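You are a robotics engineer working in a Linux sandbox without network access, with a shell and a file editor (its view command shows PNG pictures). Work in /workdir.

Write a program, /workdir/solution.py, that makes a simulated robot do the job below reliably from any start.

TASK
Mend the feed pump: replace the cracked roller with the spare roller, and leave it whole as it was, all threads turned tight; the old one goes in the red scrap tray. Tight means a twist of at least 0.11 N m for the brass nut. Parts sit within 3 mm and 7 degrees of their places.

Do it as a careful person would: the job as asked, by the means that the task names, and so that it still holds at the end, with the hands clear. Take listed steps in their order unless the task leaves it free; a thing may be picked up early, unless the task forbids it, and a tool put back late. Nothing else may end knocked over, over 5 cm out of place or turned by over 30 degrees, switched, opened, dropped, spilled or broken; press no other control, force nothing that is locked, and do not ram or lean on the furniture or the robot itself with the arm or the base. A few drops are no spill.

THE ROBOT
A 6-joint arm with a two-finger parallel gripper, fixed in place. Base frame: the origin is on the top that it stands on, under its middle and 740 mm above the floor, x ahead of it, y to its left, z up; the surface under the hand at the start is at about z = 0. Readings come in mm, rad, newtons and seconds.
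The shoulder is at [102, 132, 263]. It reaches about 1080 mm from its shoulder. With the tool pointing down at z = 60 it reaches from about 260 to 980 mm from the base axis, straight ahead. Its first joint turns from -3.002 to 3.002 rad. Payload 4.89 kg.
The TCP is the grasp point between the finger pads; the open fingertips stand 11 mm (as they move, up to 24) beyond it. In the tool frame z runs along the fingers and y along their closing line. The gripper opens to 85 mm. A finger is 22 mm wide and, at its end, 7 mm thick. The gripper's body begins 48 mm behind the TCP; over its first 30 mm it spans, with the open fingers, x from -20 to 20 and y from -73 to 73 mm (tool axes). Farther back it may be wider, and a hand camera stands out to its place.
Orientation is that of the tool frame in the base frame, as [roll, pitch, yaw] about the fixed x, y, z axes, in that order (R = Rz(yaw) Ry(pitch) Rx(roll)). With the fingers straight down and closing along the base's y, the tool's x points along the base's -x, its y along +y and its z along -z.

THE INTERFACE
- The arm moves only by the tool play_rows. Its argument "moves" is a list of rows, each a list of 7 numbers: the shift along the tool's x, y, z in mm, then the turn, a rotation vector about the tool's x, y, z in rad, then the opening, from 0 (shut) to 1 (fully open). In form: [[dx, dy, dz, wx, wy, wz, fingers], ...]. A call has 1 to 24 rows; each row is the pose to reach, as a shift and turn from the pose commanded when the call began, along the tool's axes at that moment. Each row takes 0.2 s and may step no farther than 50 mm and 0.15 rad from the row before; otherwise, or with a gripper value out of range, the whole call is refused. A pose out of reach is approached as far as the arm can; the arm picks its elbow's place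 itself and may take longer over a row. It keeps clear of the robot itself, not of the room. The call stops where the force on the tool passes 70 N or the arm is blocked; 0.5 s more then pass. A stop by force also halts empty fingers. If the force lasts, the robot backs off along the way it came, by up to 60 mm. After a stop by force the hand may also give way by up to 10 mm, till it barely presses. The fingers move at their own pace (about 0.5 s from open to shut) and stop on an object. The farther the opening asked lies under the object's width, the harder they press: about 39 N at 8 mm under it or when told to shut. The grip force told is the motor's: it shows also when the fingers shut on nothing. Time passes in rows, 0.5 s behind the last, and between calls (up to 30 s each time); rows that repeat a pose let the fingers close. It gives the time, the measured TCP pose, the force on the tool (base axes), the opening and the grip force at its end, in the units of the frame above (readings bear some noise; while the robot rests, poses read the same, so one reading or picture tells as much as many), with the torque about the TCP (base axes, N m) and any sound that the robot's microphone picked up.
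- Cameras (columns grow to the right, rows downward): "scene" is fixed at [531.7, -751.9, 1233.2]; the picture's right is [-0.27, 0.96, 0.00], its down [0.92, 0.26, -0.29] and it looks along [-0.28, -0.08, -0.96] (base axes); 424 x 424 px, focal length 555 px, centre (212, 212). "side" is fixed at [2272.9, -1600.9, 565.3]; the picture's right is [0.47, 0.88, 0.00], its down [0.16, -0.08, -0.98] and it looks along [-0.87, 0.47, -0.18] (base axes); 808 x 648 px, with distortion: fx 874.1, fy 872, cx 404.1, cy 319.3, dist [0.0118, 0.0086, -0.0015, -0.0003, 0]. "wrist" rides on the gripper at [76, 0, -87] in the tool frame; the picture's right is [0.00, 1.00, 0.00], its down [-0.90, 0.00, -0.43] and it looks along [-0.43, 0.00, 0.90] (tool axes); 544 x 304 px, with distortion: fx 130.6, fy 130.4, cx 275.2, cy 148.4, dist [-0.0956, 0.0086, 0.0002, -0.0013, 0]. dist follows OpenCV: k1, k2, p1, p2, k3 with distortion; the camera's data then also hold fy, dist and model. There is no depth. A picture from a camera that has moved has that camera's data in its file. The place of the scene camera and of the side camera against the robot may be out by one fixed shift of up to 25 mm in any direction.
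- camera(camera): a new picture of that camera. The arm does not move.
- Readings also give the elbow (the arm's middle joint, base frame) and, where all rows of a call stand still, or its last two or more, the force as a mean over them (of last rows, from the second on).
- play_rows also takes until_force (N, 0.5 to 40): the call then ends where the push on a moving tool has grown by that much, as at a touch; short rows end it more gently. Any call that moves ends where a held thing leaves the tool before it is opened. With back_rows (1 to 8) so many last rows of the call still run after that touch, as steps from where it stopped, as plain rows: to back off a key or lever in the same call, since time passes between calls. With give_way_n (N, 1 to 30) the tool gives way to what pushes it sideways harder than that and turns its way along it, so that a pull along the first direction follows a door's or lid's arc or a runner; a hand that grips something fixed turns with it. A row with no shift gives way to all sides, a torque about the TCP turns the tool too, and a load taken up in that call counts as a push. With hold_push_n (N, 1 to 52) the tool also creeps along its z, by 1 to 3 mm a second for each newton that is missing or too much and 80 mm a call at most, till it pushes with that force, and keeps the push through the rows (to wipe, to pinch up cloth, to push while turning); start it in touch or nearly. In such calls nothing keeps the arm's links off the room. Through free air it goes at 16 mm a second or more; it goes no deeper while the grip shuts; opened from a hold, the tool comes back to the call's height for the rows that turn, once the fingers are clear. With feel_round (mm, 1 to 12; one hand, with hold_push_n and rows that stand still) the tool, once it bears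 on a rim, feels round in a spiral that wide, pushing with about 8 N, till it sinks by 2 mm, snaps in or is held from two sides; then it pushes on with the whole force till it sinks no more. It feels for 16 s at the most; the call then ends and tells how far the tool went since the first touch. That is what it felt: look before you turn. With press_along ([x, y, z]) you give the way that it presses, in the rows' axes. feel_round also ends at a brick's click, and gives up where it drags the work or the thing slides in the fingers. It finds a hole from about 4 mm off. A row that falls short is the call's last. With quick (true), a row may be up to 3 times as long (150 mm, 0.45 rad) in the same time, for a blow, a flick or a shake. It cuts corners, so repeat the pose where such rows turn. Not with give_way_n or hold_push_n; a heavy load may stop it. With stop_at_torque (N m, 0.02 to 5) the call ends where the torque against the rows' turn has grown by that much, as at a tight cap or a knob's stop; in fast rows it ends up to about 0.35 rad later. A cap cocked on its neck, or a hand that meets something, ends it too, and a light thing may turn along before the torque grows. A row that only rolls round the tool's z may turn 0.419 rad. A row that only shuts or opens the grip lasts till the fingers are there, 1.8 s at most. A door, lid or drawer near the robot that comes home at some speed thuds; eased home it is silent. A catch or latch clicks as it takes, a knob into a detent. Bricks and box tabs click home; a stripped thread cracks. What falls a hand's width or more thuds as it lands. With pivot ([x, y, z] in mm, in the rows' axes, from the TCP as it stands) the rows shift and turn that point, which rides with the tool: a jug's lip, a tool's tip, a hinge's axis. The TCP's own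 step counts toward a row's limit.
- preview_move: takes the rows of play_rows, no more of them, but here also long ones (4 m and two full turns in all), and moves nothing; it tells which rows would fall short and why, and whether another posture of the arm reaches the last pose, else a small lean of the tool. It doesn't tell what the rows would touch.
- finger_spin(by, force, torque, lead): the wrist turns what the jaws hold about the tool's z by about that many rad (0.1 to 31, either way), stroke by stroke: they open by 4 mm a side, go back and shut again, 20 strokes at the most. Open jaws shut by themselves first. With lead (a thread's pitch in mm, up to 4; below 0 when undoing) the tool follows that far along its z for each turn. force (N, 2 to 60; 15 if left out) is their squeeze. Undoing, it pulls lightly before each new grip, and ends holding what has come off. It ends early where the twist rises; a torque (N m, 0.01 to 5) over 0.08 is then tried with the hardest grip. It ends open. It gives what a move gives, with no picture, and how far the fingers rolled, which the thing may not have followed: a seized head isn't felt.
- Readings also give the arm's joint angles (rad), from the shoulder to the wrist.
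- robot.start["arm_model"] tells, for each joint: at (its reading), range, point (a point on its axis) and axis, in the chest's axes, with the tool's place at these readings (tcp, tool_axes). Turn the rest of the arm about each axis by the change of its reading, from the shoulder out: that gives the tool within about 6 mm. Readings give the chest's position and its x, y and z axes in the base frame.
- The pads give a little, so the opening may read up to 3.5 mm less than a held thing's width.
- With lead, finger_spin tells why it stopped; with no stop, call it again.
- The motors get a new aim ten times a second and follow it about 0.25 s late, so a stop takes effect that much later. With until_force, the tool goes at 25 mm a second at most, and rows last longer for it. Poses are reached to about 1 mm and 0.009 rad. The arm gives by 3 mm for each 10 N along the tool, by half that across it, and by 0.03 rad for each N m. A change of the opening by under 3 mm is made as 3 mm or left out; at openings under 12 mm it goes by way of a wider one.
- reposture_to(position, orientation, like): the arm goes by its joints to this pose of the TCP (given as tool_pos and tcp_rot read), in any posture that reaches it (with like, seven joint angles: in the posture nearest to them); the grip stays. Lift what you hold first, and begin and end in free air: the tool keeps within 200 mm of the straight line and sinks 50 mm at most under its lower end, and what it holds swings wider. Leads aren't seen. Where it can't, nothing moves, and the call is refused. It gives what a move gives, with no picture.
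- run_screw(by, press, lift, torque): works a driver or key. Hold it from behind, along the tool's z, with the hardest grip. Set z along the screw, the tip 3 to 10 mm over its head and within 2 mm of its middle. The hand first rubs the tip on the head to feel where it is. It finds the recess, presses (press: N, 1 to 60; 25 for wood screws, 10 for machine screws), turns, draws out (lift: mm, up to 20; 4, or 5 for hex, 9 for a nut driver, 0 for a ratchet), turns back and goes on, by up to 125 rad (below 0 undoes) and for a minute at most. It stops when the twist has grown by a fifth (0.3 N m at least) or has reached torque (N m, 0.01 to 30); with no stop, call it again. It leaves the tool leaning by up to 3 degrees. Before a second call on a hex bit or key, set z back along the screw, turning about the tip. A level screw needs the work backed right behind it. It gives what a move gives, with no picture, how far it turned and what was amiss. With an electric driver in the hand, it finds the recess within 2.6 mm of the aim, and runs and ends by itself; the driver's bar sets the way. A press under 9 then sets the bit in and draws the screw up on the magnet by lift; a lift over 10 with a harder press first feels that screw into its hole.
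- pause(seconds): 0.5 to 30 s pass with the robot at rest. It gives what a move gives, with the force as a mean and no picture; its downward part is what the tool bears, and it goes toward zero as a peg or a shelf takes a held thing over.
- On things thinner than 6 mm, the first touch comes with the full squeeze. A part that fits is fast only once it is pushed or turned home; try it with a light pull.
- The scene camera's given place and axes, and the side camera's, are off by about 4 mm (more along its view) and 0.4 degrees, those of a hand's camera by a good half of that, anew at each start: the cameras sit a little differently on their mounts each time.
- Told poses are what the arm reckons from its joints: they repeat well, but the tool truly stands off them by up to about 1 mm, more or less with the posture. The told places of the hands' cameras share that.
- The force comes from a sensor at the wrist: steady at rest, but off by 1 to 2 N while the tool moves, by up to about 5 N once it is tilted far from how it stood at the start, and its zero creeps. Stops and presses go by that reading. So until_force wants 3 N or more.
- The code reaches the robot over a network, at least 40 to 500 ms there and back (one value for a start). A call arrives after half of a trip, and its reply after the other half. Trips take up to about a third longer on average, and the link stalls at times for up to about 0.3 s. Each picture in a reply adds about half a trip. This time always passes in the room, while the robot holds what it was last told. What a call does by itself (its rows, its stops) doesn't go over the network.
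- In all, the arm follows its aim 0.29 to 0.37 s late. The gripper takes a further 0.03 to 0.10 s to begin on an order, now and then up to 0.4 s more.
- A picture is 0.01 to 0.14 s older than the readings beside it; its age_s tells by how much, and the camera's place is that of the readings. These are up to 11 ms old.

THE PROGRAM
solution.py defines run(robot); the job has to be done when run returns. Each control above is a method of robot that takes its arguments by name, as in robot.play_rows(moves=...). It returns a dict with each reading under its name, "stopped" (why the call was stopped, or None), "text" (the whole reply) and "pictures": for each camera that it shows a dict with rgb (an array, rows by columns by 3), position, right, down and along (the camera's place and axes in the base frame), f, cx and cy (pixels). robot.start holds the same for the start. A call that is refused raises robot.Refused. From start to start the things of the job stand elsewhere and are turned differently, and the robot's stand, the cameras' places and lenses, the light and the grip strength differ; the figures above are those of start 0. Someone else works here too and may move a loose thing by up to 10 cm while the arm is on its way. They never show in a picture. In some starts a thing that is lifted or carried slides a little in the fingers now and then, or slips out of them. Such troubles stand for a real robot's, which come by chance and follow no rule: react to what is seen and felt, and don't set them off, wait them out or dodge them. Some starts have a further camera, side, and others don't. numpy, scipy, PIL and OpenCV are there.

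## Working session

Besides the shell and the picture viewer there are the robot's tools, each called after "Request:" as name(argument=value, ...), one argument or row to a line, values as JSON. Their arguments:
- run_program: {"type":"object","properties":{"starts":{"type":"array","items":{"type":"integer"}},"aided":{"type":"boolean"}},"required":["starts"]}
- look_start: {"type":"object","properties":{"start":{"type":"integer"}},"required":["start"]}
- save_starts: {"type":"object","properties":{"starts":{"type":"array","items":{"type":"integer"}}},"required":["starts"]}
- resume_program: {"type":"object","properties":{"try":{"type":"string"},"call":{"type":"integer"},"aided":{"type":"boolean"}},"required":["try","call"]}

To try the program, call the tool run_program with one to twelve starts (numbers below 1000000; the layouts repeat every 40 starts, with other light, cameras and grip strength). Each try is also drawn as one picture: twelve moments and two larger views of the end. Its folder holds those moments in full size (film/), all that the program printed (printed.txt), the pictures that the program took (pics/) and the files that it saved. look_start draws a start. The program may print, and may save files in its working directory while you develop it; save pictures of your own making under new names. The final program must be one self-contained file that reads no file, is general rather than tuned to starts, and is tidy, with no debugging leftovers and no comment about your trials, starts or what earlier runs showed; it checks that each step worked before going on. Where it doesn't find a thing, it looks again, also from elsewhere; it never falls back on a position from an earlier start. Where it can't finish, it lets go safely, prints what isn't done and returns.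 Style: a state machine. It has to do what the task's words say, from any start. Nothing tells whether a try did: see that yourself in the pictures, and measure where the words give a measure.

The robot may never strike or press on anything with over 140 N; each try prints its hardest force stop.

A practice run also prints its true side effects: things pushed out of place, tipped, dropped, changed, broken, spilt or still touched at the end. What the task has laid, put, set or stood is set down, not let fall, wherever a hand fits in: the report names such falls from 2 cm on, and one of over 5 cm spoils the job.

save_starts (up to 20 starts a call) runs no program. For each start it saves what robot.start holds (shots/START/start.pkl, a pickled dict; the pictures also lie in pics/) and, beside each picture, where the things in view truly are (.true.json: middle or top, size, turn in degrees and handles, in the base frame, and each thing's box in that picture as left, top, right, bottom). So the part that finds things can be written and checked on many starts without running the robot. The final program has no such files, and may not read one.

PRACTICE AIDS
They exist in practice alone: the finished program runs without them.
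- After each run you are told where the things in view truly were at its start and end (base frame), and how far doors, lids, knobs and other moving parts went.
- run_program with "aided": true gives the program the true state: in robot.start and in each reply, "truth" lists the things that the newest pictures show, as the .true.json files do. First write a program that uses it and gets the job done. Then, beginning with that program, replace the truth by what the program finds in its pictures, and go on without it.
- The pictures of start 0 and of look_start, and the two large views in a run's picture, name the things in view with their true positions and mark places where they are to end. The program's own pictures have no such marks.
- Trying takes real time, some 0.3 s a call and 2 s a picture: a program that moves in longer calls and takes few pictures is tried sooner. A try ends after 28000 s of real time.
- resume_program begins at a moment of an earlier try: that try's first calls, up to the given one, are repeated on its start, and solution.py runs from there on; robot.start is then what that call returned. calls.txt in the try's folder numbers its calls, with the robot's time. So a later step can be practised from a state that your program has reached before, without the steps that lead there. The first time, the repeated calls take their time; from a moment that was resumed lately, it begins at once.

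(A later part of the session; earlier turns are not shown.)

```bash
cd /workdir; cat dev/p3.py
```

```text
# ---------------------------------------------------------------------------- the job

class State(Enum):
    SURVEY = "find the pump, the tray and the spare roller"
    CALIBRATE = "measure the wrist camera's mount"
    REMOVE_COVER = "take the cover off"
    REMOVE_NUT = "unscrew the brass nut"
    REMOVE_RETAINER = "lift the retainer off"
    SCRAP_ROLLER = "put the cracked roller in the scrap tray"
    FIT_ROLLER = "fit the spare roller"
    FIT_RETAINER = "put the retainer back"
    FIT_NUT = "screw the brass nut on tight"
    FIT_COVER = "press the cover home"
    WITHDRAW = "take the hand clear"
    RECOVER = "free the hand and look round again"
    GIVE_UP = "let go safely"
    DONE = "nothing"


STEPS = [state for state in State if state not in (State.RECOVER, State.GIVE_UP)]
HIGH = 340.0
VANTAGES = ((0, 16, HIGH), (-190, -30, 220), (190, -10, 220), (0, -110, 220))
NUDGES = ((0, 0), (1.8, 0), (-1.8, 0), (0, 1.8), (0, -1.8))
TIGHTENING_TORQUE = 0.18  # some of it is lost in the fingers; 0.11 N m has to reach the nut


def above_head(pose):
    return at_height(pose, max(pose[2] + 32, STUD_TOP + 42))


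class Job:
    """Each state has a method of its name, which may be begun again after a Trouble."""

    TRIES = 5

    def __init__(self, robot):
        self.robot, self.arm = robot, Arm(robot)
        self.mount, self.mat_tint, self.bench = NO_CORRECTION, None, None
        self.grasp = None  # what the hand holds
        self.in_doubt = None  # the loose part that was being handled
        self.pin = 0  # the one that bore the cracked roller

    def run(self):
        state, step, troubles = STEPS[0], 0, 0
        while state is not State.DONE:
            try:
                getattr(self, state.name.lower())()
            except (Trouble, self.robot.Refused) as trouble:
                print(f"Could not {state.value}: {trouble}")
                troubles += 1
                if state is State.GIVE_UP:
                    break
                state = State.RECOVER if troubles < self.TRIES else State.GIVE_UP
                continue
            if state is State.GIVE_UP:
                break
            if state is not State.RECOVER:
                step, troubles = step + 1, 0
            state = STEPS[step]
        left = [state.value for state in STEPS[step:-1]]
        print("Not done: " + "; ".join(left) if left else "The pump is mended.")

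    # ------------------------------------------------------------------------ states

    def survey(self):
        self.arm.grip(COVER.opening)
        self.bench = Bench(self.find_pump())
        self.look_round()
        self.search(SPARE)

    def calibrate(self):
        """The cover's knob, seen from all sides, tells how the camera sits on the hand."""
        knob, sightings = self.sight(COVER), []
        from_above = [(turn, CAMERA_SIDE) for turn in (-QUARTER, 0, QUARTER)]
        for turn, back in from_above + [(turn, 0) for turn in (1.1, 0, -1.2, -2.4)]:
            yaw = self.bench.facing + turn
            self.travel(tool_pose(knob.point + about_z(yaw) @ [-back, 0, 52], yaw))
            view = self.look()
            seen = match(view, COVER, knob, 8)
            if seen.sure and seen.colour > 0.75:  # glare on the cover spoils a view
                sightings.append((view.picture, view.project(seen.place.point), seen.place.point))
        if len(sightings) < 5:
            raise Trouble("the knob is not seen from all sides")
        mount, misfit = solve_mount(sightings, COVER.seat)
        if misfit > 0.8:
            raise Trouble("the views of the knob do not agree")
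        self.mount = mount

    def remove_cover(self):
        if COVER in self.bench.fitted:
            self.take(COVER, self.sight(COVER))
            self.lift_out()
            self.park()

    def remove_nut(self):
        if NUT in self.bench.fitted:
            self.take(NUT, self.sight(NUT))
            self.unscrew()
            self.lift_out()
            self.park()

    def remove_retainer(self):
        if RETAINER in self.bench.fitted:
            self.take(RETAINER, self.sight(RETAINER))
            self.lift_out()
            self.park()

    def scrap_roller(self):
        bench = self.bench
        if CRACKED in bench.fitted:
            view = self.look_down(level(bench.pump.point, CRACKED.seat))
            rings = bench.pump.to_base(PINS[:, None] + 6.5 * circle(12) + (CRACKED.seat + ROLLER.high) * UP)
            self.pin = view.colour_at(CRACKED.colour, rings).mean(1).argmax()
            self.sight(self.rotor())
            self.take(CRACKED, self.seat(CRACKED))
            self.lift_out()
        elif not bench.in_tray(self.locate(CRACKED).point):
            self.fetch(CRACKED)
        if self.grasp:
            bench.tray = spot_tray(self.look_down(bench.tray, 70), bench.tray, 200)
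            self.set_down(bench.plan_scrapping(self.grasp))
        if not bench.in_tray(self.locate(CRACKED).point):
            raise Trouble("the cracked roller is not in the tray")

    def fit_roller(self):
        if SPARE not in self.bench.fitted:
            self.sight(self.rotor())
            self.fetch(SPARE, slant=0.35)
            self.insert(force=20, slack=7)
            self.leave_fitted()
        self.check_fitted(SPARE)

    def fit_retainer(self):
        if RETAINER not in self.bench.fitted:
            self.sight(self.rotor())
            self.fetch(RETAINER)
            self.check_grasp()
            self.insert(force=20, slack=4.2)
            self.leave_fitted()
        self.check_fitted(RETAINER)

    def fit_nut(self):
        arm, begun = self.arm, NUT in self.bench.fitted
        if begun:
            on_stud = self.sight(NUT)
            self.take(NUT, on_stud._replace(point=on_stud.point + THREAD / 2 * UP))
        else:
            self.sight(RETAINER)
            self.fetch(NUT)
            self.insert(force=6, slack=THREAD + 3)
        top = arm.position[2]
        self.screw_down()
        if not any(arm.tighten(TIGHTENING_TORQUE) for _ in range(10)):
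            raise Trouble("the nut does not come tight")
        jammed = not begun and top - arm.position[2] < THREAD / 2
        self.leave_fitted()
        if jammed:
            self.remove_nut()
            raise Trouble("the nut jammed above its seat")
        self.check_fitted(NUT)

    def fit_cover(self):
        arm = self.arm
        if COVER in self.bench.fitted:
            self.take(COVER, self.sight(COVER))
        else:
            self.sight(NUT)
            self.fetch(COVER)
            arm.heard = ""
            self.insert(force=8, slack=7)
        for force in (30, 50, 50):
            if "snap" not in arm.heard:
                arm.press(force)
        if "snap" not in arm.heard:
            raise Trouble("the cover does not snap home")
        self.leave_fitted()
        self.check_fitted(COVER)

    def withdraw(self):
        self.travel(self.bench.viewpoint(self.bench.pump.point, 280, self.arm.opening, None))

    def recover(self):
        self.free_hand()
        if not self.bench:
            return
        bench, part = self.bench, self.in_doubt
        bench.pump = fit_pump(self.look_round(), bench.pump) or self.find_pump()
        if part and part not in bench.loose and self.in_seat(part):
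            bench.fitted.add(part)
        elif part:
            bench.fitted.discard(part)
            self.locate(part)

    def give_up(self):
        try:
            self.free_hand()
        except Trouble:
            self.arm.lower(TIP + 2, 5)
            self.arm.grip(COVER.opening)
        self.arm.move(raised(self.arm.pose, 50))

    # ------------------------------------------------------------------------ looking

    def picture(self, camera):
        return self.robot.camera(camera=camera)["pictures"][camera]

    def look(self):
        return View(self.picture("wrist"), self.mount, self.mat_tint)

    def look_down(self, point, height=45.0):
        self.travel(self.bench.viewpoint(point, height, self.arm.width, self.grasp))
        return self.look()

    def look_from_high(self, point):
        """Swing round the shoulder, above everything on the bench, till the camera is over a point."""
        arm = self.arm
        arm.move(at_height(arm.pose, max(HIGH, arm.pose[2])))
        start, goal = bearing(arm.pose), bearing(point)
        radius = min(apart(point, SHOULDER) + 60, 820)
        for angle in np.linspace(start, goal, 2 + int(abs(goal - start) / 0.8))[1:]:
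            arm.move(tool_pose(level(SHOULDER, HIGH) + about_z(angle) @ [radius, 0, 0], angle + np.pi))
        return self.look()

    def find_pump(self):
        def spots():
            scene = self.picture("scene")
            for tint in (MAT_TINT, None):
                yield from spot_pump(View(scene, mat_tint=tint))[:2]
            for angle in (-1.4, -0.9, -0.4, 0.1, 0.6):
                yield from spot_pump(self.look_from_high(SHOULDER + about_z(angle) @ [760, 0, 0]))[:1]

        for spot in spots():
            view = self.look_from_high(spot)
            for point in spot_pump(view)[:2]:
                pump = apart(point, spot) < 150 and fit_pump(view, Place(point, bearing(point) + QUARTER))
                if pump:
                    self.mat_tint = view.mat_tint
                    return pump
        raise Trouble("the pump is not to be seen")

    def look_round(self):
        """A view of the whole mat, which shows where the tray and the nearest card stand."""
        bench = self.bench
        view = self.look_down(bench.frame.to_base(VANTAGES[0]), 0)
        bench.tray = spot_tray(view, bench.frame.to_base([200, -60, 0]), 260)
        bench.measure_card(view)
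        return view

    def search(self, part):
        """Look closely at each likely spot, as seen from one side after the other."""
        bench, tried = self.bench, []
        bench.loose.pop(part, None)
        for vantage in VANTAGES:
            view = self.look_down(bench.frame.to_base(vantage), 0)
            spots = bench.likely_spots(view, part, hand_spheres(self.arm.pose, self.arm.width))
            for spot in [spot for spot in spots if all(apart(spot, other) > 6 for other in tried)][:4]:
                tried.append(spot)
                with contextlib.suppress(NoRoom):
                    if self.measure(part, spot, 80, 12):
                        return bench.loose[part]
        raise Trouble(f"the {part.name} is not to be seen")

    def measure(self, part, point, height, reach):
        """Look down on a point from a height; tells whether the part is there, and notes its place."""
        seen = match_loose(self.look_down(point, height), part, point, self.bench.floor(point), reach)
        if seen.sure:
            self.bench.loose[part] = seen.place
        return seen.sure

    def locate(self, part):
        """Measure a loose part where it was last seen; search for it if it is not there."""
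        loose = self.bench.loose
        return loose[part] if part in loose and self.measure(part, loose[part].point, 45, 8) else self.search(part)

    def seat(self, part):
        pump = self.bench.pump
        if part in (CRACKED, SPARE):
            return Place(pump.to_base(PINS[self.pin] + part.seat * UP), pump.yaw + self.pin * THIRD)
        return Place(level(pump.point, part.seat), pump.yaw)

    def rotor(self):
        return rollers_on([pin for pin in range(3) if pin != self.pin or SPARE in self.bench.fitted])

    def sight(self, part):
        """Look straight down on a part on the pump's axis, and take the pump's place from it."""
        guess = self.seat(part)
        seen = match(self.look_down(guess.point), part, guess, 12, 0.2 if part.symmetry else 0)
        if not seen.sure:
            raise Trouble(f"the {part.name} is not to be seen in the pump")
        self.bench.pump = Place(level(seen.place.point), seen.place.yaw)
        return seen.place

    def in_seat(self, part):
        seat = self.seat(part)
        return match(self.look_down(level(self.bench.pump.point, part.seat)), part, seat, 6).sure

    def check_fitted(self, part):
        if not self.in_seat(part):
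            raise Trouble(f"the {part.name} is not to be seen in its seat")
        self.in_doubt = None

    def check_grasp(self):
        """See how far the held part has turned in the fingers."""
        part, pose = self.grasp.part, self.over_seat()
        self.travel(raised(pose, 10))
        expected = self.grasp.place(np.append(self.arm.position, self.arm.pose[3:]))
        seen = match(self.look(), part, expected, 5, 0.2, PLUMB)
        self.grasp = self.grasp._replace(turn=self.grasp.turn + seen.place.yaw - expected.yaw)

    # ------------------------------------------------------------------------ handling

    def travel(self, goal):
        for corner in self.bench.route(self.arm.pose, goal, self.arm.width, self.grasp):
            self.arm.move(corner)

    def holds(self, part):
        return not self.arm.opening and 9 < self.arm.width < 2 * part.drums[0].radius + 6

    def take(self, part, place, yaw=None, tilt=0.0, slack=0.0):
        """Grip a part, after a last look from just above it; the fingers may end short by slack."""
        arm = self.arm
        grasp, pose = grasp_of(part, place, place.yaw + QUARTER if yaw is None else yaw, tilt)
        arm.grip(part.opening)
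        self.travel(above_head(pose) if part in self.bench.fitted else raised(pose, 32))
        seen = match(self.look(), part, place, 6)
        if not seen.sure or apart(seen.place.point, place.point) > 5:
            raise Trouble(f"the {part.name} is no longer where it was seen")
        arm.align(raised(pose, 18))
        if arm.lower(pose[2], 6, 3) and arm.pose[2] > pose[2] + slack:
            raise Trouble(f"the fingers met something on their way to the {part.name}")
        arm.grip(0)
        if not self.holds(part):
            raise Trouble(f"the fingers did not close on the {part.name}")
        self.grasp = grasp

    def fetch(self, part, slant=0.0):
        """Pick up a loose part. If it lies on the pump, or takes more than this slant of the hand,
        it is first stood where it is easier to get at."""
        self.in_doubt = part
        for _ in range(4):
            place = self.locate(part)
            on_pump = self.bench.floor(place.point) >= BODY_TOP
            self.take(part, place, *self.bench.plan_grasp(part, place), slack=12 * on_pump)
            del self.bench.loose[part]
            self.arm.move(raised(self.arm.pose, 20), 10)
            if part is CRACKED or 0 <= self.grasp.tilt <= slant and not on_pump:
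                return
            self.park()
        raise Trouble(f"the {part.name} cannot be taken from above")

    def unscrew(self):
        arm = self.arm
        for _ in range(12):
            arm.roll_to(-WRIST_ROLL, PITCH)
            if not arm.tug():
                return
            arm.grip(NUT.opening)
            arm.roll_to(WRIST_ROLL)
            arm.grip(0)
        raise Trouble("the nut does not come off")

    def screw_down(self):
        """Find the start of the thread under a light push, then run the nut most of the way down."""
        arm = self.arm
        arm.follow([raised(arm.pose, -1.5)] * 3)
        arm.roll_to(-WRIST_ROLL)
        for _ in range(3):
            stopped = arm.roll_to(WRIST_ROLL, PITCH, stop_at_torque=0.12)
            if arm.tug():
                break
            arm.roll_to(-WRIST_ROLL, PITCH / 2)
        else:
            self.bench.fitted.discard(NUT)
            raise Trouble("the nut does not take the thread")
        self.bench.fitted.add(NUT)
        for _ in range(5):
            if stopped:
                break
            arm.grip(NUT.opening)
            arm.roll_to(-WRIST_ROLL)
            arm.grip(0)
            stopped = arm.roll_to(WRIST_ROLL, PITCH, stop_at_torque=0.12)

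    def lift_out(self):
        arm, part = self.arm, self.grasp.part
        seated = arm.pose
        stopped = arm.follow(line(seated, raised(seated, 30), 2 if part is COVER else 4))
        if not stopped and arm.push < -8:
            arm.move(seated, 2)
            raise Trouble(f"the {part.name} sticks")
        self.bench.fitted.remove(part)
        self.in_doubt = part
        if stopped:
            raise Trouble(f"the {part.name} was lost ({stopped})")
        arm.move(at_height(seated, max(arm.pose[2], self.over_seat()[2] + 10)), 12)
        arm.move(raised(self.over_seat(), 10))

    def over_seat(self):
        """The pose in which the held part hangs over its seat, clear of its pin or the stud."""
        part, seat = self.grasp.part, self.seat(self.grasp.part)
        yaw = seat.yaw + QUARTER
        if part.symmetry:
            yaw += wrap(-QUARTER - self.grasp.turn, part.symmetry)
        top = PIN_TOP if part in (CRACKED, SPARE) else STUD_TOP
        return self.grasp.pose(level(seat.point, top + 8 + part.rest), yaw)

    def insert(self, force, slack):
        """Lower the held part till it bears within slack of its seat; if it catches, try beside."""
        arm, part, over = self.arm, self.grasp.part, self.over_seat()
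        seated = over[2] + part.seat - self.grasp.place(over).point[2]
        self.travel(raised(over, 10))
        for x, y in NUDGES:
            arm.align(over + np.append(about_z(over[3]) @ [x, y, 0], [0, 0]))
            arm.lower(seated - 4 - 0.6 * force, force)
            height = arm.position[2] - seated
            if -3 < height < slack:
                return
            arm.move(at_height(arm.pose, over[2] + 8), 8)
            if height < 0:
                break
        raise Trouble(f"the {part.name} does not go into its seat")

    def leave_fitted(self):
        arm, part, self.grasp = self.arm, self.grasp.part, None
        self.bench.fitted.add(part)
        arm.grip(part.opening)
        arm.move(above_head(arm.pose), 12)

    def set_down(self, pose):
        arm, grasp = self.arm, self.grasp
        self.travel(raised(pose, 20))
        arm.move(raised(pose, 10), 10)
        if not arm.lower(pose[2] - 9, 4, 1.5) or not self.holds(grasp.part):
            raise Trouble(f"the {grasp.part.name} found nothing to stand on")
        self.bench.loose[grasp.part], self.grasp = grasp.place(pose), None
        arm.grip(grasp.part.opening)
        arm.move(raised(arm.pose, 32), 12)

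    def park(self):
        part = self.grasp.part
        self.set_down(self.bench.plan_parking(self.grasp, self.arm.pose))
        self.locate(part)

    def free_hand(self):
        """Leave what is fast in the pump, park what is loose, and rise."""
        arm, grasp = self.arm, self.grasp
        arm.adopt_reading()
        if grasp and self.holds(grasp.part) and grasp.part not in self.bench.fitted:
            if apart(arm.pose, self.bench.pump.point) < HEAD_RADIUS:
                arm.move(at_height(arm.pose, max(arm.pose[2], self.over_seat()[2] + 10)), 6)
            self.set_down(self.bench.plan_parking(grasp, arm.pose))
        else:
            self.grasp = None
            if not arm.opening:
                arm.grip(max(arm.width + 10, SPARE.opening))
            if self.bench and apart(arm.pose, self.bench.pump.point) < HEAD_RADIUS:
                arm.move(above_head(arm.pose), 12)
            elif arm.pose[2] < 60:
                arm.move(raised(arm.pose, 32), 12)


def run(robot):
    Job(robot).run()
```

```bash
cd /workdir; cat dev/sim.py dev/hooks.py dev/drop.py dev/logged.py dev/xcover.py; cat /tmp/ed.py
```

```text
"""offline: the Job with a kinematic arm and perfect sight.  sim.py first last [moved-probability] [seed]"""
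import sys,time,json,io,contextlib,traceback
exec(open('/tmp/final.py').read())
np.set_printoptions(suppress=True,linewidth=200,precision=2)
FOOT={4:20,10:41,1:43,29:53,38:54}
import os
LYING=os.environ.get('LYING')
class W: pass
def things(s): return {x['name']:x for x in json.load(open(f'/workdir/shots/{s}/pics/000_scene.true.json'))['things']}
def caller(n=2): return sys._getframe(n).f_code.co_name
class FakeRobot:
    class Refused(Exception): pass
class Arm(Arm):
    def __init__(s,robot):
        s.opening=85.; s._w=85.; s.unloaded=0; s.heard=''; s.aim_at(tool_pose(np.array([598.,-29,353]),0.)); s.held=None
    position=property(lambda s:s.pose[:3].copy()); width=property(lambda s:s._w); push=0
    roll=property(lambda s:heading(s.pose)+np.pi-s.pose[3])
    def adopt_reading(s): pass
    def follow(s,poses,**o):
        W.rows+=len(poses)+3
        for p in poses:
            s.aim_at(p); J=W.job; B=J.bench
            if s.held:
                q=s.held.place(p).point; d=apart(q,W.at[s.held.part].point); W.at[s.held.part]=s.held.place(p)
                ax=axes(*p[3:])@s.axis
                if abs(ax[2])<np.cos(0.66): W.at[s.held.part]=Place(q,np.arctan2(ax[1],ax[0]),True)
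                if q[2]-s.held.part.rest>60: W.high[s.held.part.name[:3]]=round(W.high.get(s.held.part.name[:3],0)+d)
            if not B: continue
            a=arm_spheres(p); f=sys._getframe(1); names=[]
            while f and f.f_code.co_name!='run': names.append(f.f_code.co_name); f=f.f_back
            tag=('/'.join(n for n in names[::-1] if n not in('move','travel'))[-50:],B.frame.to_own(p[:3]).round().astype(int).tolist(),round(float(wrap(p[3]-B.facing)),1),round(float(p[4]),2))
            if a is None: W.far=tag; continue
            keep=B.loose; B.loose={}
            g=(B.distance(a[:,:3])-41).min()
            if g<W.arm[0]: W.arm=(round(g),tag)
            h=hand_spheres(p,s._w)
            B.loose={k:v for k,v in W.at.items() if apart(v.point,W.F.point)>40 and apart(v.point,p)>40}
            if apart(p,W.F.point)>45:
                g=(B.distance(h[:,:3],CRACKED)-h[:,3]).min()
                if g<W.hand[0]: W.hand=(round(g),tag)
            B.loose=keep
    def align(s,goal): s.follow(line(s.pose,raised(goal,8),30)+[goal])
    def lower(s,z,force,step=2.):
        who=caller()
        z+={'set_down':9,'insert':4+0.6*force}.get(who,0)
        s.follow(line(s.pose,at_height(s.pose,z),8)); return who!='take'
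    def press(s,f): s.heard+='snap'
    def tug(s): return caller()!='unscrew'
    def grip(s,o):
        s.opening=o; s._w=o; s.held=None; W.rows+=5
        if not o:
            part=sys._getframe(1).f_locals.get('part',NUT); s._w=2*part.drums[0].radius
            s.held=sys._getframe(1).f_locals.get('grasp') or W.job.grasp; s.axis=W.at[part].axes[:,2]@axes(*s.pose[3:])
        elif caller()=='set_down':
            part=sys._getframe(1).f_locals['grasp'].part; W.parks.append((part.name[:3],*W.F.to_own(W.at[part].point)[:2].round().astype(int).tolist()))
        return s._w
    def roll_to(s,roll,pitch=0,**o): s.follow(line(s.pose,s.pose-[0,0,0,roll-s.roll,0],10)); return True
    def tighten(s,t): s.held=None; s.aim_at(raised(s.pose,-6)); return True
class FakeView:
    def __init__(s): s.picture=None
    def project(s,p): return p
    def colour_at(s,c,p): return np.eye(3)[W.pin][:,None]
Job.look=lambda s,c=None:FakeView()
def find_pump(s): s.look_from_high(W.F.point); return W.F
Job.find_pump=find_pump
def match(view,part,guess,reach,swing=0,ways=None):
    if part.name=='rotor': return Sighting(guess,.5,1)
    t=W.at[part]
    if not part.symmetry and not t.lying: t=t._replace(yaw=guess.yaw)
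    else: t=t._replace(yaw=guess.yaw+wrap(t.yaw-guess.yaw,part.symmetry or np.pi))
    return Sighting(t,.5,1) if apart(t.point,guess.point)<reach+2 else Sighting(guess,0,0)
def match_loose(view,part,point,floor,reach): return match(view,part,Place(point),reach)
solve_mount=lambda s,h:(NO_CORRECTION,0)
spot_tray=lambda *a:W.F.to_base([270,-5,0]); fit_pump=lambda *a:W.F
def measure_card(s,v): s.card_foot=W.foot
Bench.measure_card=measure_card
Bench.likely_spots=lambda s,v,part,h:[W.at[part].point]
_fetch=Job.fetch
def fetch(s,part,**k):
    if part not in W.moved and W.rng.random()<W.p:
        for _ in range(50):
            q=W.at[part].point+about_z(W.rng.uniform(0,7))@[W.rng.uniform(50,100),0,0]; x,y,_=W.F.to_own(q); r=part.spread+12
            if y<(W.foot if x<-60 else 95)-r and (abs(x)>65+r or not -76-r<y<60+r) and apart(q,W.F.to_base([270,-5,0]))>60+r and all(apart(q,v.point)>r+k.spread for k,v in W.at.items() if k is not part):
                W.at[part]=W.at[part]._replace(point=q); W.parks.append(('MOVED',part.name[:3],int(x),int(y)))
                if LYING and part in (SPARE,NUT): W.at[part]=Place(level(q,part.spread),W.rng.uniform(0,3.14),True); W.parks.append(('L',round(wrap(W.at[part].yaw-W.F.yaw,np.pi),1)))
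                break
    W.moved.add(part); _fetch(s,part,**k)
Job.fetch=fetch
_pg=Bench.plan_grasp
def pg(s,part,place):
    r=_pg(s,part,place)
    if r[1] or abs(wrap(r[0]-s.facing))>0.6: W.parks.append((f'G{part.name[:3]}',round(wrap(r[0]-s.facing),1),r[1]))
    return r
Bench.plan_grasp=pg
_best=Bench.best
def best(s,o,room):
    try: return _best(s,o,room)
    except Trouble:
        W.fail.append(caller()+'<'+caller(3)+'<'+caller(4)); W.dbg.append(dict(sys._getframe(1).f_locals)); raise
Bench.best=best
def sim(s,p=0,seed=0):
    T=things(s); c=level(T['pump cover']['centre']); yaw=np.radians(T['pump cover']['yaw'])
    W.F=Place(c,yaw); W.foot=FOOT.get(s,62); W.rng=np.random.default_rng(s+100*seed); W.p=p; W.moved=set(); W.pin=s%3
    W.at={k:Place(level(c,k.seat),yaw) for k in (COVER,NUT,RETAINER)}
    W.at[CRACKED]=Place(W.F.to_base(PINS[W.pin]+77*UP),yaw); W.at[SPARE]=Place(np.array(T['spare roller']['centre'],float))
    W.arm=W.hand=(99,); W.far=None; W.parks=[]; W.fail=[]; W.dbg=[]; W.rows=0; W.high={}
    W.job=Job(FakeRobot()); out=io.StringIO(); t0=time.time()
    with contextlib.redirect_stdout(out): W.job.run()
    W.t=time.time()-t0; W.out=out.getvalue().strip().split('\n')
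    return W.out[-1].startswith('The pump')
if __name__=='__main__':
    a=sys.argv; p=float(a[2]) if len(a)>2 else 0; verbose=len(a)>4
    for seed in eval(a[3]) if len(a)>3 else [0]:
      for s in eval(a[1]):
        ok=sim(s,p,seed)
        bad=not ok or len(W.out)>1 or W.arm[0]<6 or W.hand[0]<2 or W.far
        if bad or verbose:
            print(f'{s}/{seed}','ok' if ok else 'FAIL',W.fail[:2] or '',f'{W.t:.0f}s',list(W.high.values()),' '.join(','.join(map(str,x)) for x in W.parks),'ARM',*(W.arm if W.arm[0]<6 else W.arm[:1]),'HAND',*(W.hand if W.hand[0]<3 else W.hand[:1]),('FAR',W.far) if W.far else '',W.out[0][:70] if len(W.out)>1 and not W.fail else '',flush=True)

_match = match
_R = [None]
def match(view, part, guess, reach, swing=0.0, ways=LEVEL):
    seen = _match(view, part, guess, reach, swing, ways)
    robot = _R[0]
    import sys
    who = sys._getframe(1).f_code.co_name
    if who == 'match_loose': who = sys._getframe(3).f_code.co_name + ('L' if guess.lying else 'U')
    name = {'cover': 'pump cover', 'retainer': 'roller retainer'}.get(part.name, part.name)
    err = ''
    T = robot.truth
    if T:
        if 'axis' not in robot.__dict__: robot.axis = (np.array(T['pump cover']['centre'], float), np.radians(T['pump cover']['yaw']))
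        yaw0 = robot.axis[1]
        if name == 'rotor': c, y = level(robot.axis[0], 77), yaw0
        elif name in T and 'centre' in T[name]:
            c, y = np.array(T[name]['centre'], float), np.radians(T[name]['yaw'])
            if name == 'roller retainer': c = c + about_z(y) @ [0, 5.75, 0]
            if name == 'pump cover': c = c + [0, 0, 35.5]
        else: c = None
        if c is not None:
            err = f"err {np.round((seen.place.point - c) @ about_z(yaw0), 1).tolist()}"
            if part.symmetry: err += f" yaw {np.degrees(wrap(seen.place.yaw - y, part.symmetry)):.1f}"
    robot.note('M', who, part.name.replace(' ', '_'), f"e{seen.edge:.2f} c{seen.colour:.2f} d{np.round(seen.place.point - guess.point, 1).tolist()}", err)
    return seen

_solve = solve_mount
def solve_mount(s, h):
    r = _solve(s, h); _R[0].note('MOUNT', r[0][:3], np.degrees(r[0][3:]), float(r[1])); return r

def _wrap_state(name):
    fn = getattr(Job, name)
    def call(self, *a, **k):
        self.robot.note('STATE' if name.upper() in State.__members__ else '>', name, *[getattr(x, 'name', '') for x in a[:1]]); self.robot.tag = name
        try: return fn(self, *a, **k)
        except Trouble as t:
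            if name.upper() in State.__members__: self.robot.note('TROUBLE', str(t))
            raise
    setattr(Job, name, call)
for _n in [s.name.lower() for s in State if s is not State.DONE] + ['search', 'take', 'insert', 'set_down']: _wrap_state(_n)

def run(robot):
    _R[0] = robot = Logged(robot)
    Job(robot).run()

_recover = Job.recover
def _saving_recover(self):
    b = self.bench
    if b:
        import sys
        f = sys._getframe(1)
        P = lambda p: [np.asarray(p.point).tolist(), float(p.yaw), float(p[2])]
        _json.dump(dict(time=self.robot.last['time_s'], step=f.f_locals.get('step'), mount=self.mount.tolist(), tint=self.mat_tint.tolist(), pin=int(self.pin),
                        doubt=self.in_doubt and self.in_doubt.name, frame=P(b.frame), pump=P(b.pump), tray=None if b.tray is None else b.tray.tolist(), foot=float(b.card_foot),
                        fitted=[p.name for p in b.fitted], loose={p.name: P(q) for p, q in b.loose.items()}, opening=self.arm.opening), open(f'state_{self.robot.n}.json', 'w'))
    _recover(self)
Job.recover = _saving_recover

# forced drops, in the high part of a carry
import pickle as _pickle
_rng = np.random.default_rng()
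_D = dict(job=None, count={}, total=0)
P_ROW, PER_PART, ONLY = 0.3, 3, (NUT, RETAINER, CRACKED, SPARE)
Job.TRIES = 9
_init = Job.__init__
def _new_init(self, robot): _init(self, robot); _D['job'] = self
Job.__init__ = _new_init
_follow = Arm.follow
def _dropping(self, poses, **options):
    job = _D['job']; g = job.grasp
    import sys
    names = []; f = sys._getframe(1)
    while f: names.append(f.f_code.co_name); f = f.f_back
    if g is not None and not self.opening and not options and 'travel' in names and 'take' not in names and g.part in ONLY and _D['count'].get(g.part.name, 0) < PER_PART:
        before = self.pose
        for k, p in enumerate(poses[:20]):
            q = g.place(p).point; step = np.linalg.norm((p - before)[:3]); before = p
            if q[2] - g.part.rest > 50 and apart(q, job.seat(g.part).point) > 8 and _rng.random() < P_ROW * step / 40:
                _D['count'][g.part.name] = _D['count'].get(g.part.name, 0) + 1; origin, tool = self.aim
                ps = (poses + poses[-1:] * 3)[:k + 3]
                rows = [[*map(float, [*(p[:3] - origin) @ tool, *Rotation.from_matrix(tool.T @ axes(*p[3:])).as_rotvec()]), 0.0 if i < k + (k > 0 and _rng.random() < .5) else (self.width + 4) / 85] for i, p in enumerate(ps)]
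                self.reading = self.robot.play_rows(moves=rows); self.adopt_reading()
                self.reading = self.robot.play_rows(moves=[[0] * 7] * 2)
                self.robot.note('DROP', g.part.name.replace(' ', '_'), job.bench.frame.to_own(q).round())
                return 'the held thing left the tool'
    return _follow(self, poses, **options)
Arm.follow = _dropping

import json as _json
class Logged:
    """practice only: traces all calls"""
    def __init__(s, robot):
        s._r = robot; s.start = robot.start; s.Refused = robot.Refused; s.n = 0; s.tag = ''; s.last = robot.start
        s.truth = {x['name']: x for x in robot.start.get('truth', [])}
        s.f = open('trace.txt', 'w'); s.g = open('shots.jsonl', 'w')
    def note(s, *a):
        s.f.write('   # ' + ' '.join(str(np.round(x, 2).tolist()) if isinstance(x, (np.ndarray, float, np.floating)) else str(x) for x in a) + '\n'); s.f.flush()
    def __getattr__(s, name):
        fn = getattr(s._r, name)
        def call(**kw):
            r = fn(**kw); s.n += 1
            now = {x['name']: x for x in r.get('truth', [])}
            s.truth.update(now)
            if 'tool_pos' in r: s.last = r
            if name == 'camera':
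                s.g.write(_json.dumps(dict(n=s.n, tag=s.tag, cam=kw['camera'], truth=list(now.values()), tool_pos=list(s.last['tool_pos']), tcp_rot=list(s.last['tcp_rot']), width=s.last['width']), default=lambda o: np.asarray(o).tolist()) + '\n'); s.g.flush()
                s.f.write(f'{s.n} PIC {s.tag}\n')
            elif 'tool_pos' in r:
                o = {k: v for k, v in kw.items() if k != 'moves'}
                near = ''
                R = Rotation.from_euler('xyz', r['tcp_rot']).as_matrix()
                for k in ('pump cover', 'brass nut', 'roller retainer', 'cracked roller', 'spare roller'):
                    if k in now and 'centre' in now[k]:
                        q = R.T @ (np.array(now[k]['centre']) - r['tool_pos'])
                        if np.hypot(q[0], q[1]) < 12 and abs(q[2]) < (62 if k == 'pump cover' else 30): near += f" {k.split()[0 if 'roller' in k[5:] else 1][:3]}{np.round(q,1).tolist()}y{now[k]['yaw']:.0f}t{now[k].get('tilt')}"
                snd = r.get('sound') or r.get('sounds') or ''
                s.f.write(f"{s.n} {name[:4]}{len(kw.get('moves', []))} {o or ''} t{r['time_s']:.0f} p{list(r['tool_pos'])} F{list(r.get('mean force', r['force']))} Tz{r['wrist_torque'][2]} w{r['width']} J{r['joint angles'][-1]} T{np.arccos(min(1,-R[2,2])):.2f}{near} {snd} {(r['stopped'] or '')[:90]}\n")
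                extra = set(r) - {'stopped','text','time_s','tool_pos','tcp_rot','force','wrist_torque','width','grip_force','joint angles','elbow','mean force','pictures','truth','chest position','chest axes',"joints allow a turn about the tool's z of"} - {k for k in r if k.startswith('stopped in')}
                if extra: s.f.write('      ' + str({k: r[k] for k in extra}) + '\n')
            s.f.flush()
            return r
        return call

# experiment: let the cover go during its crossing
_rng = np.random.default_rng()
def _exp(self):
    arm, bench, R = self.arm, self.bench, self.robot
    for trial in range(5):
        if COVER in bench.fitted:
            self.take(COVER, self.sight(COVER)); self.lift_out()
        else:
            self.fetch(COVER)
        top = raised(self.over_seat(), 10); self.travel(top)
        out = top + np.append(about_z(bench.frame.yaw) @ [-160, 0, 0], [0, 0])
        inbound = _rng.random() < 0.4
        a, b = (out, top) if inbound else (top, out)
        arm.move(a)
        d = _rng.uniform(15, 118); s = 160 - d if inbound else d
        k = max(1, int(round(s / 40))); way = (b - a) / 160
        poses = [a + way * min(160, s / k * i) for i in range(1, k + 3)]
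        origin, tool = arm.aim
        rows = [[*map(float, (p[:3] - origin) @ tool), 0, 0, 0, 0.0 if i < k - 1 else (arm.width + 4) / 85] for i, p in enumerate(poses)]
        arm.reading = R.play_rows(moves=rows); arm.adopt_reading(); arm.opening = 42; self.grasp = None
        R.pause(seconds=3); arm.grip(42)
        arm.move(at_height(arm.pose, 300)); R.tag = 'after'
        self.look_round()
        t = R.truth['pump cover']; c = bench.frame.to_own(np.array(t['centre'], float))
        print('DROP', 'in' if inbound else 'out', round(d), '->', c.round().tolist(), 'tilt', t.get('tilt'), 'yaw', round(np.degrees(wrap(np.radians(t['yaw']) - bench.frame.yaw))), t)
        R.note('STATEFILE', R.last['time_s'])
        if t.get('tilt', 0) < 3 and c[2] > 0:
            if np.hypot(*c[:2]) < 5: bench.fitted.add(COVER)
            continue
        if c[2] > 0:
            for off in ([0, 0], [-60, 0], [60, -40]):
                with contextlib.suppress(Trouble):
                    self.look_down(bench.frame.to_base([c[0] + off[0], c[1] + off[1], 0]), 215)
        break
    raise SystemExit
Job.remove_cover = _exp
_run = run
def run(robot):
    try: _run(robot)
    except SystemExit: pass
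def sub(f,a,b):
    f='/workdir/dev/'+f; s=open(f).read(); assert s.count(a)==1,(f,s.count(a),a); open(f,'w').write(s.replace(a,b))
```

```bash
cd /workdir; cat dev/bak1/p1.py dev/bak1/p2.py dev/bak1/p3.py dev/logged.py dev/hooks.py > solution.py; python3 -m py_compile solution.py; wc -l solution.py; diff dev/bak1/p2.py dev/p2.py | head; diff dev/bak1/p3.py dev/p3.py | head
```

```text
1317 solution.py
```

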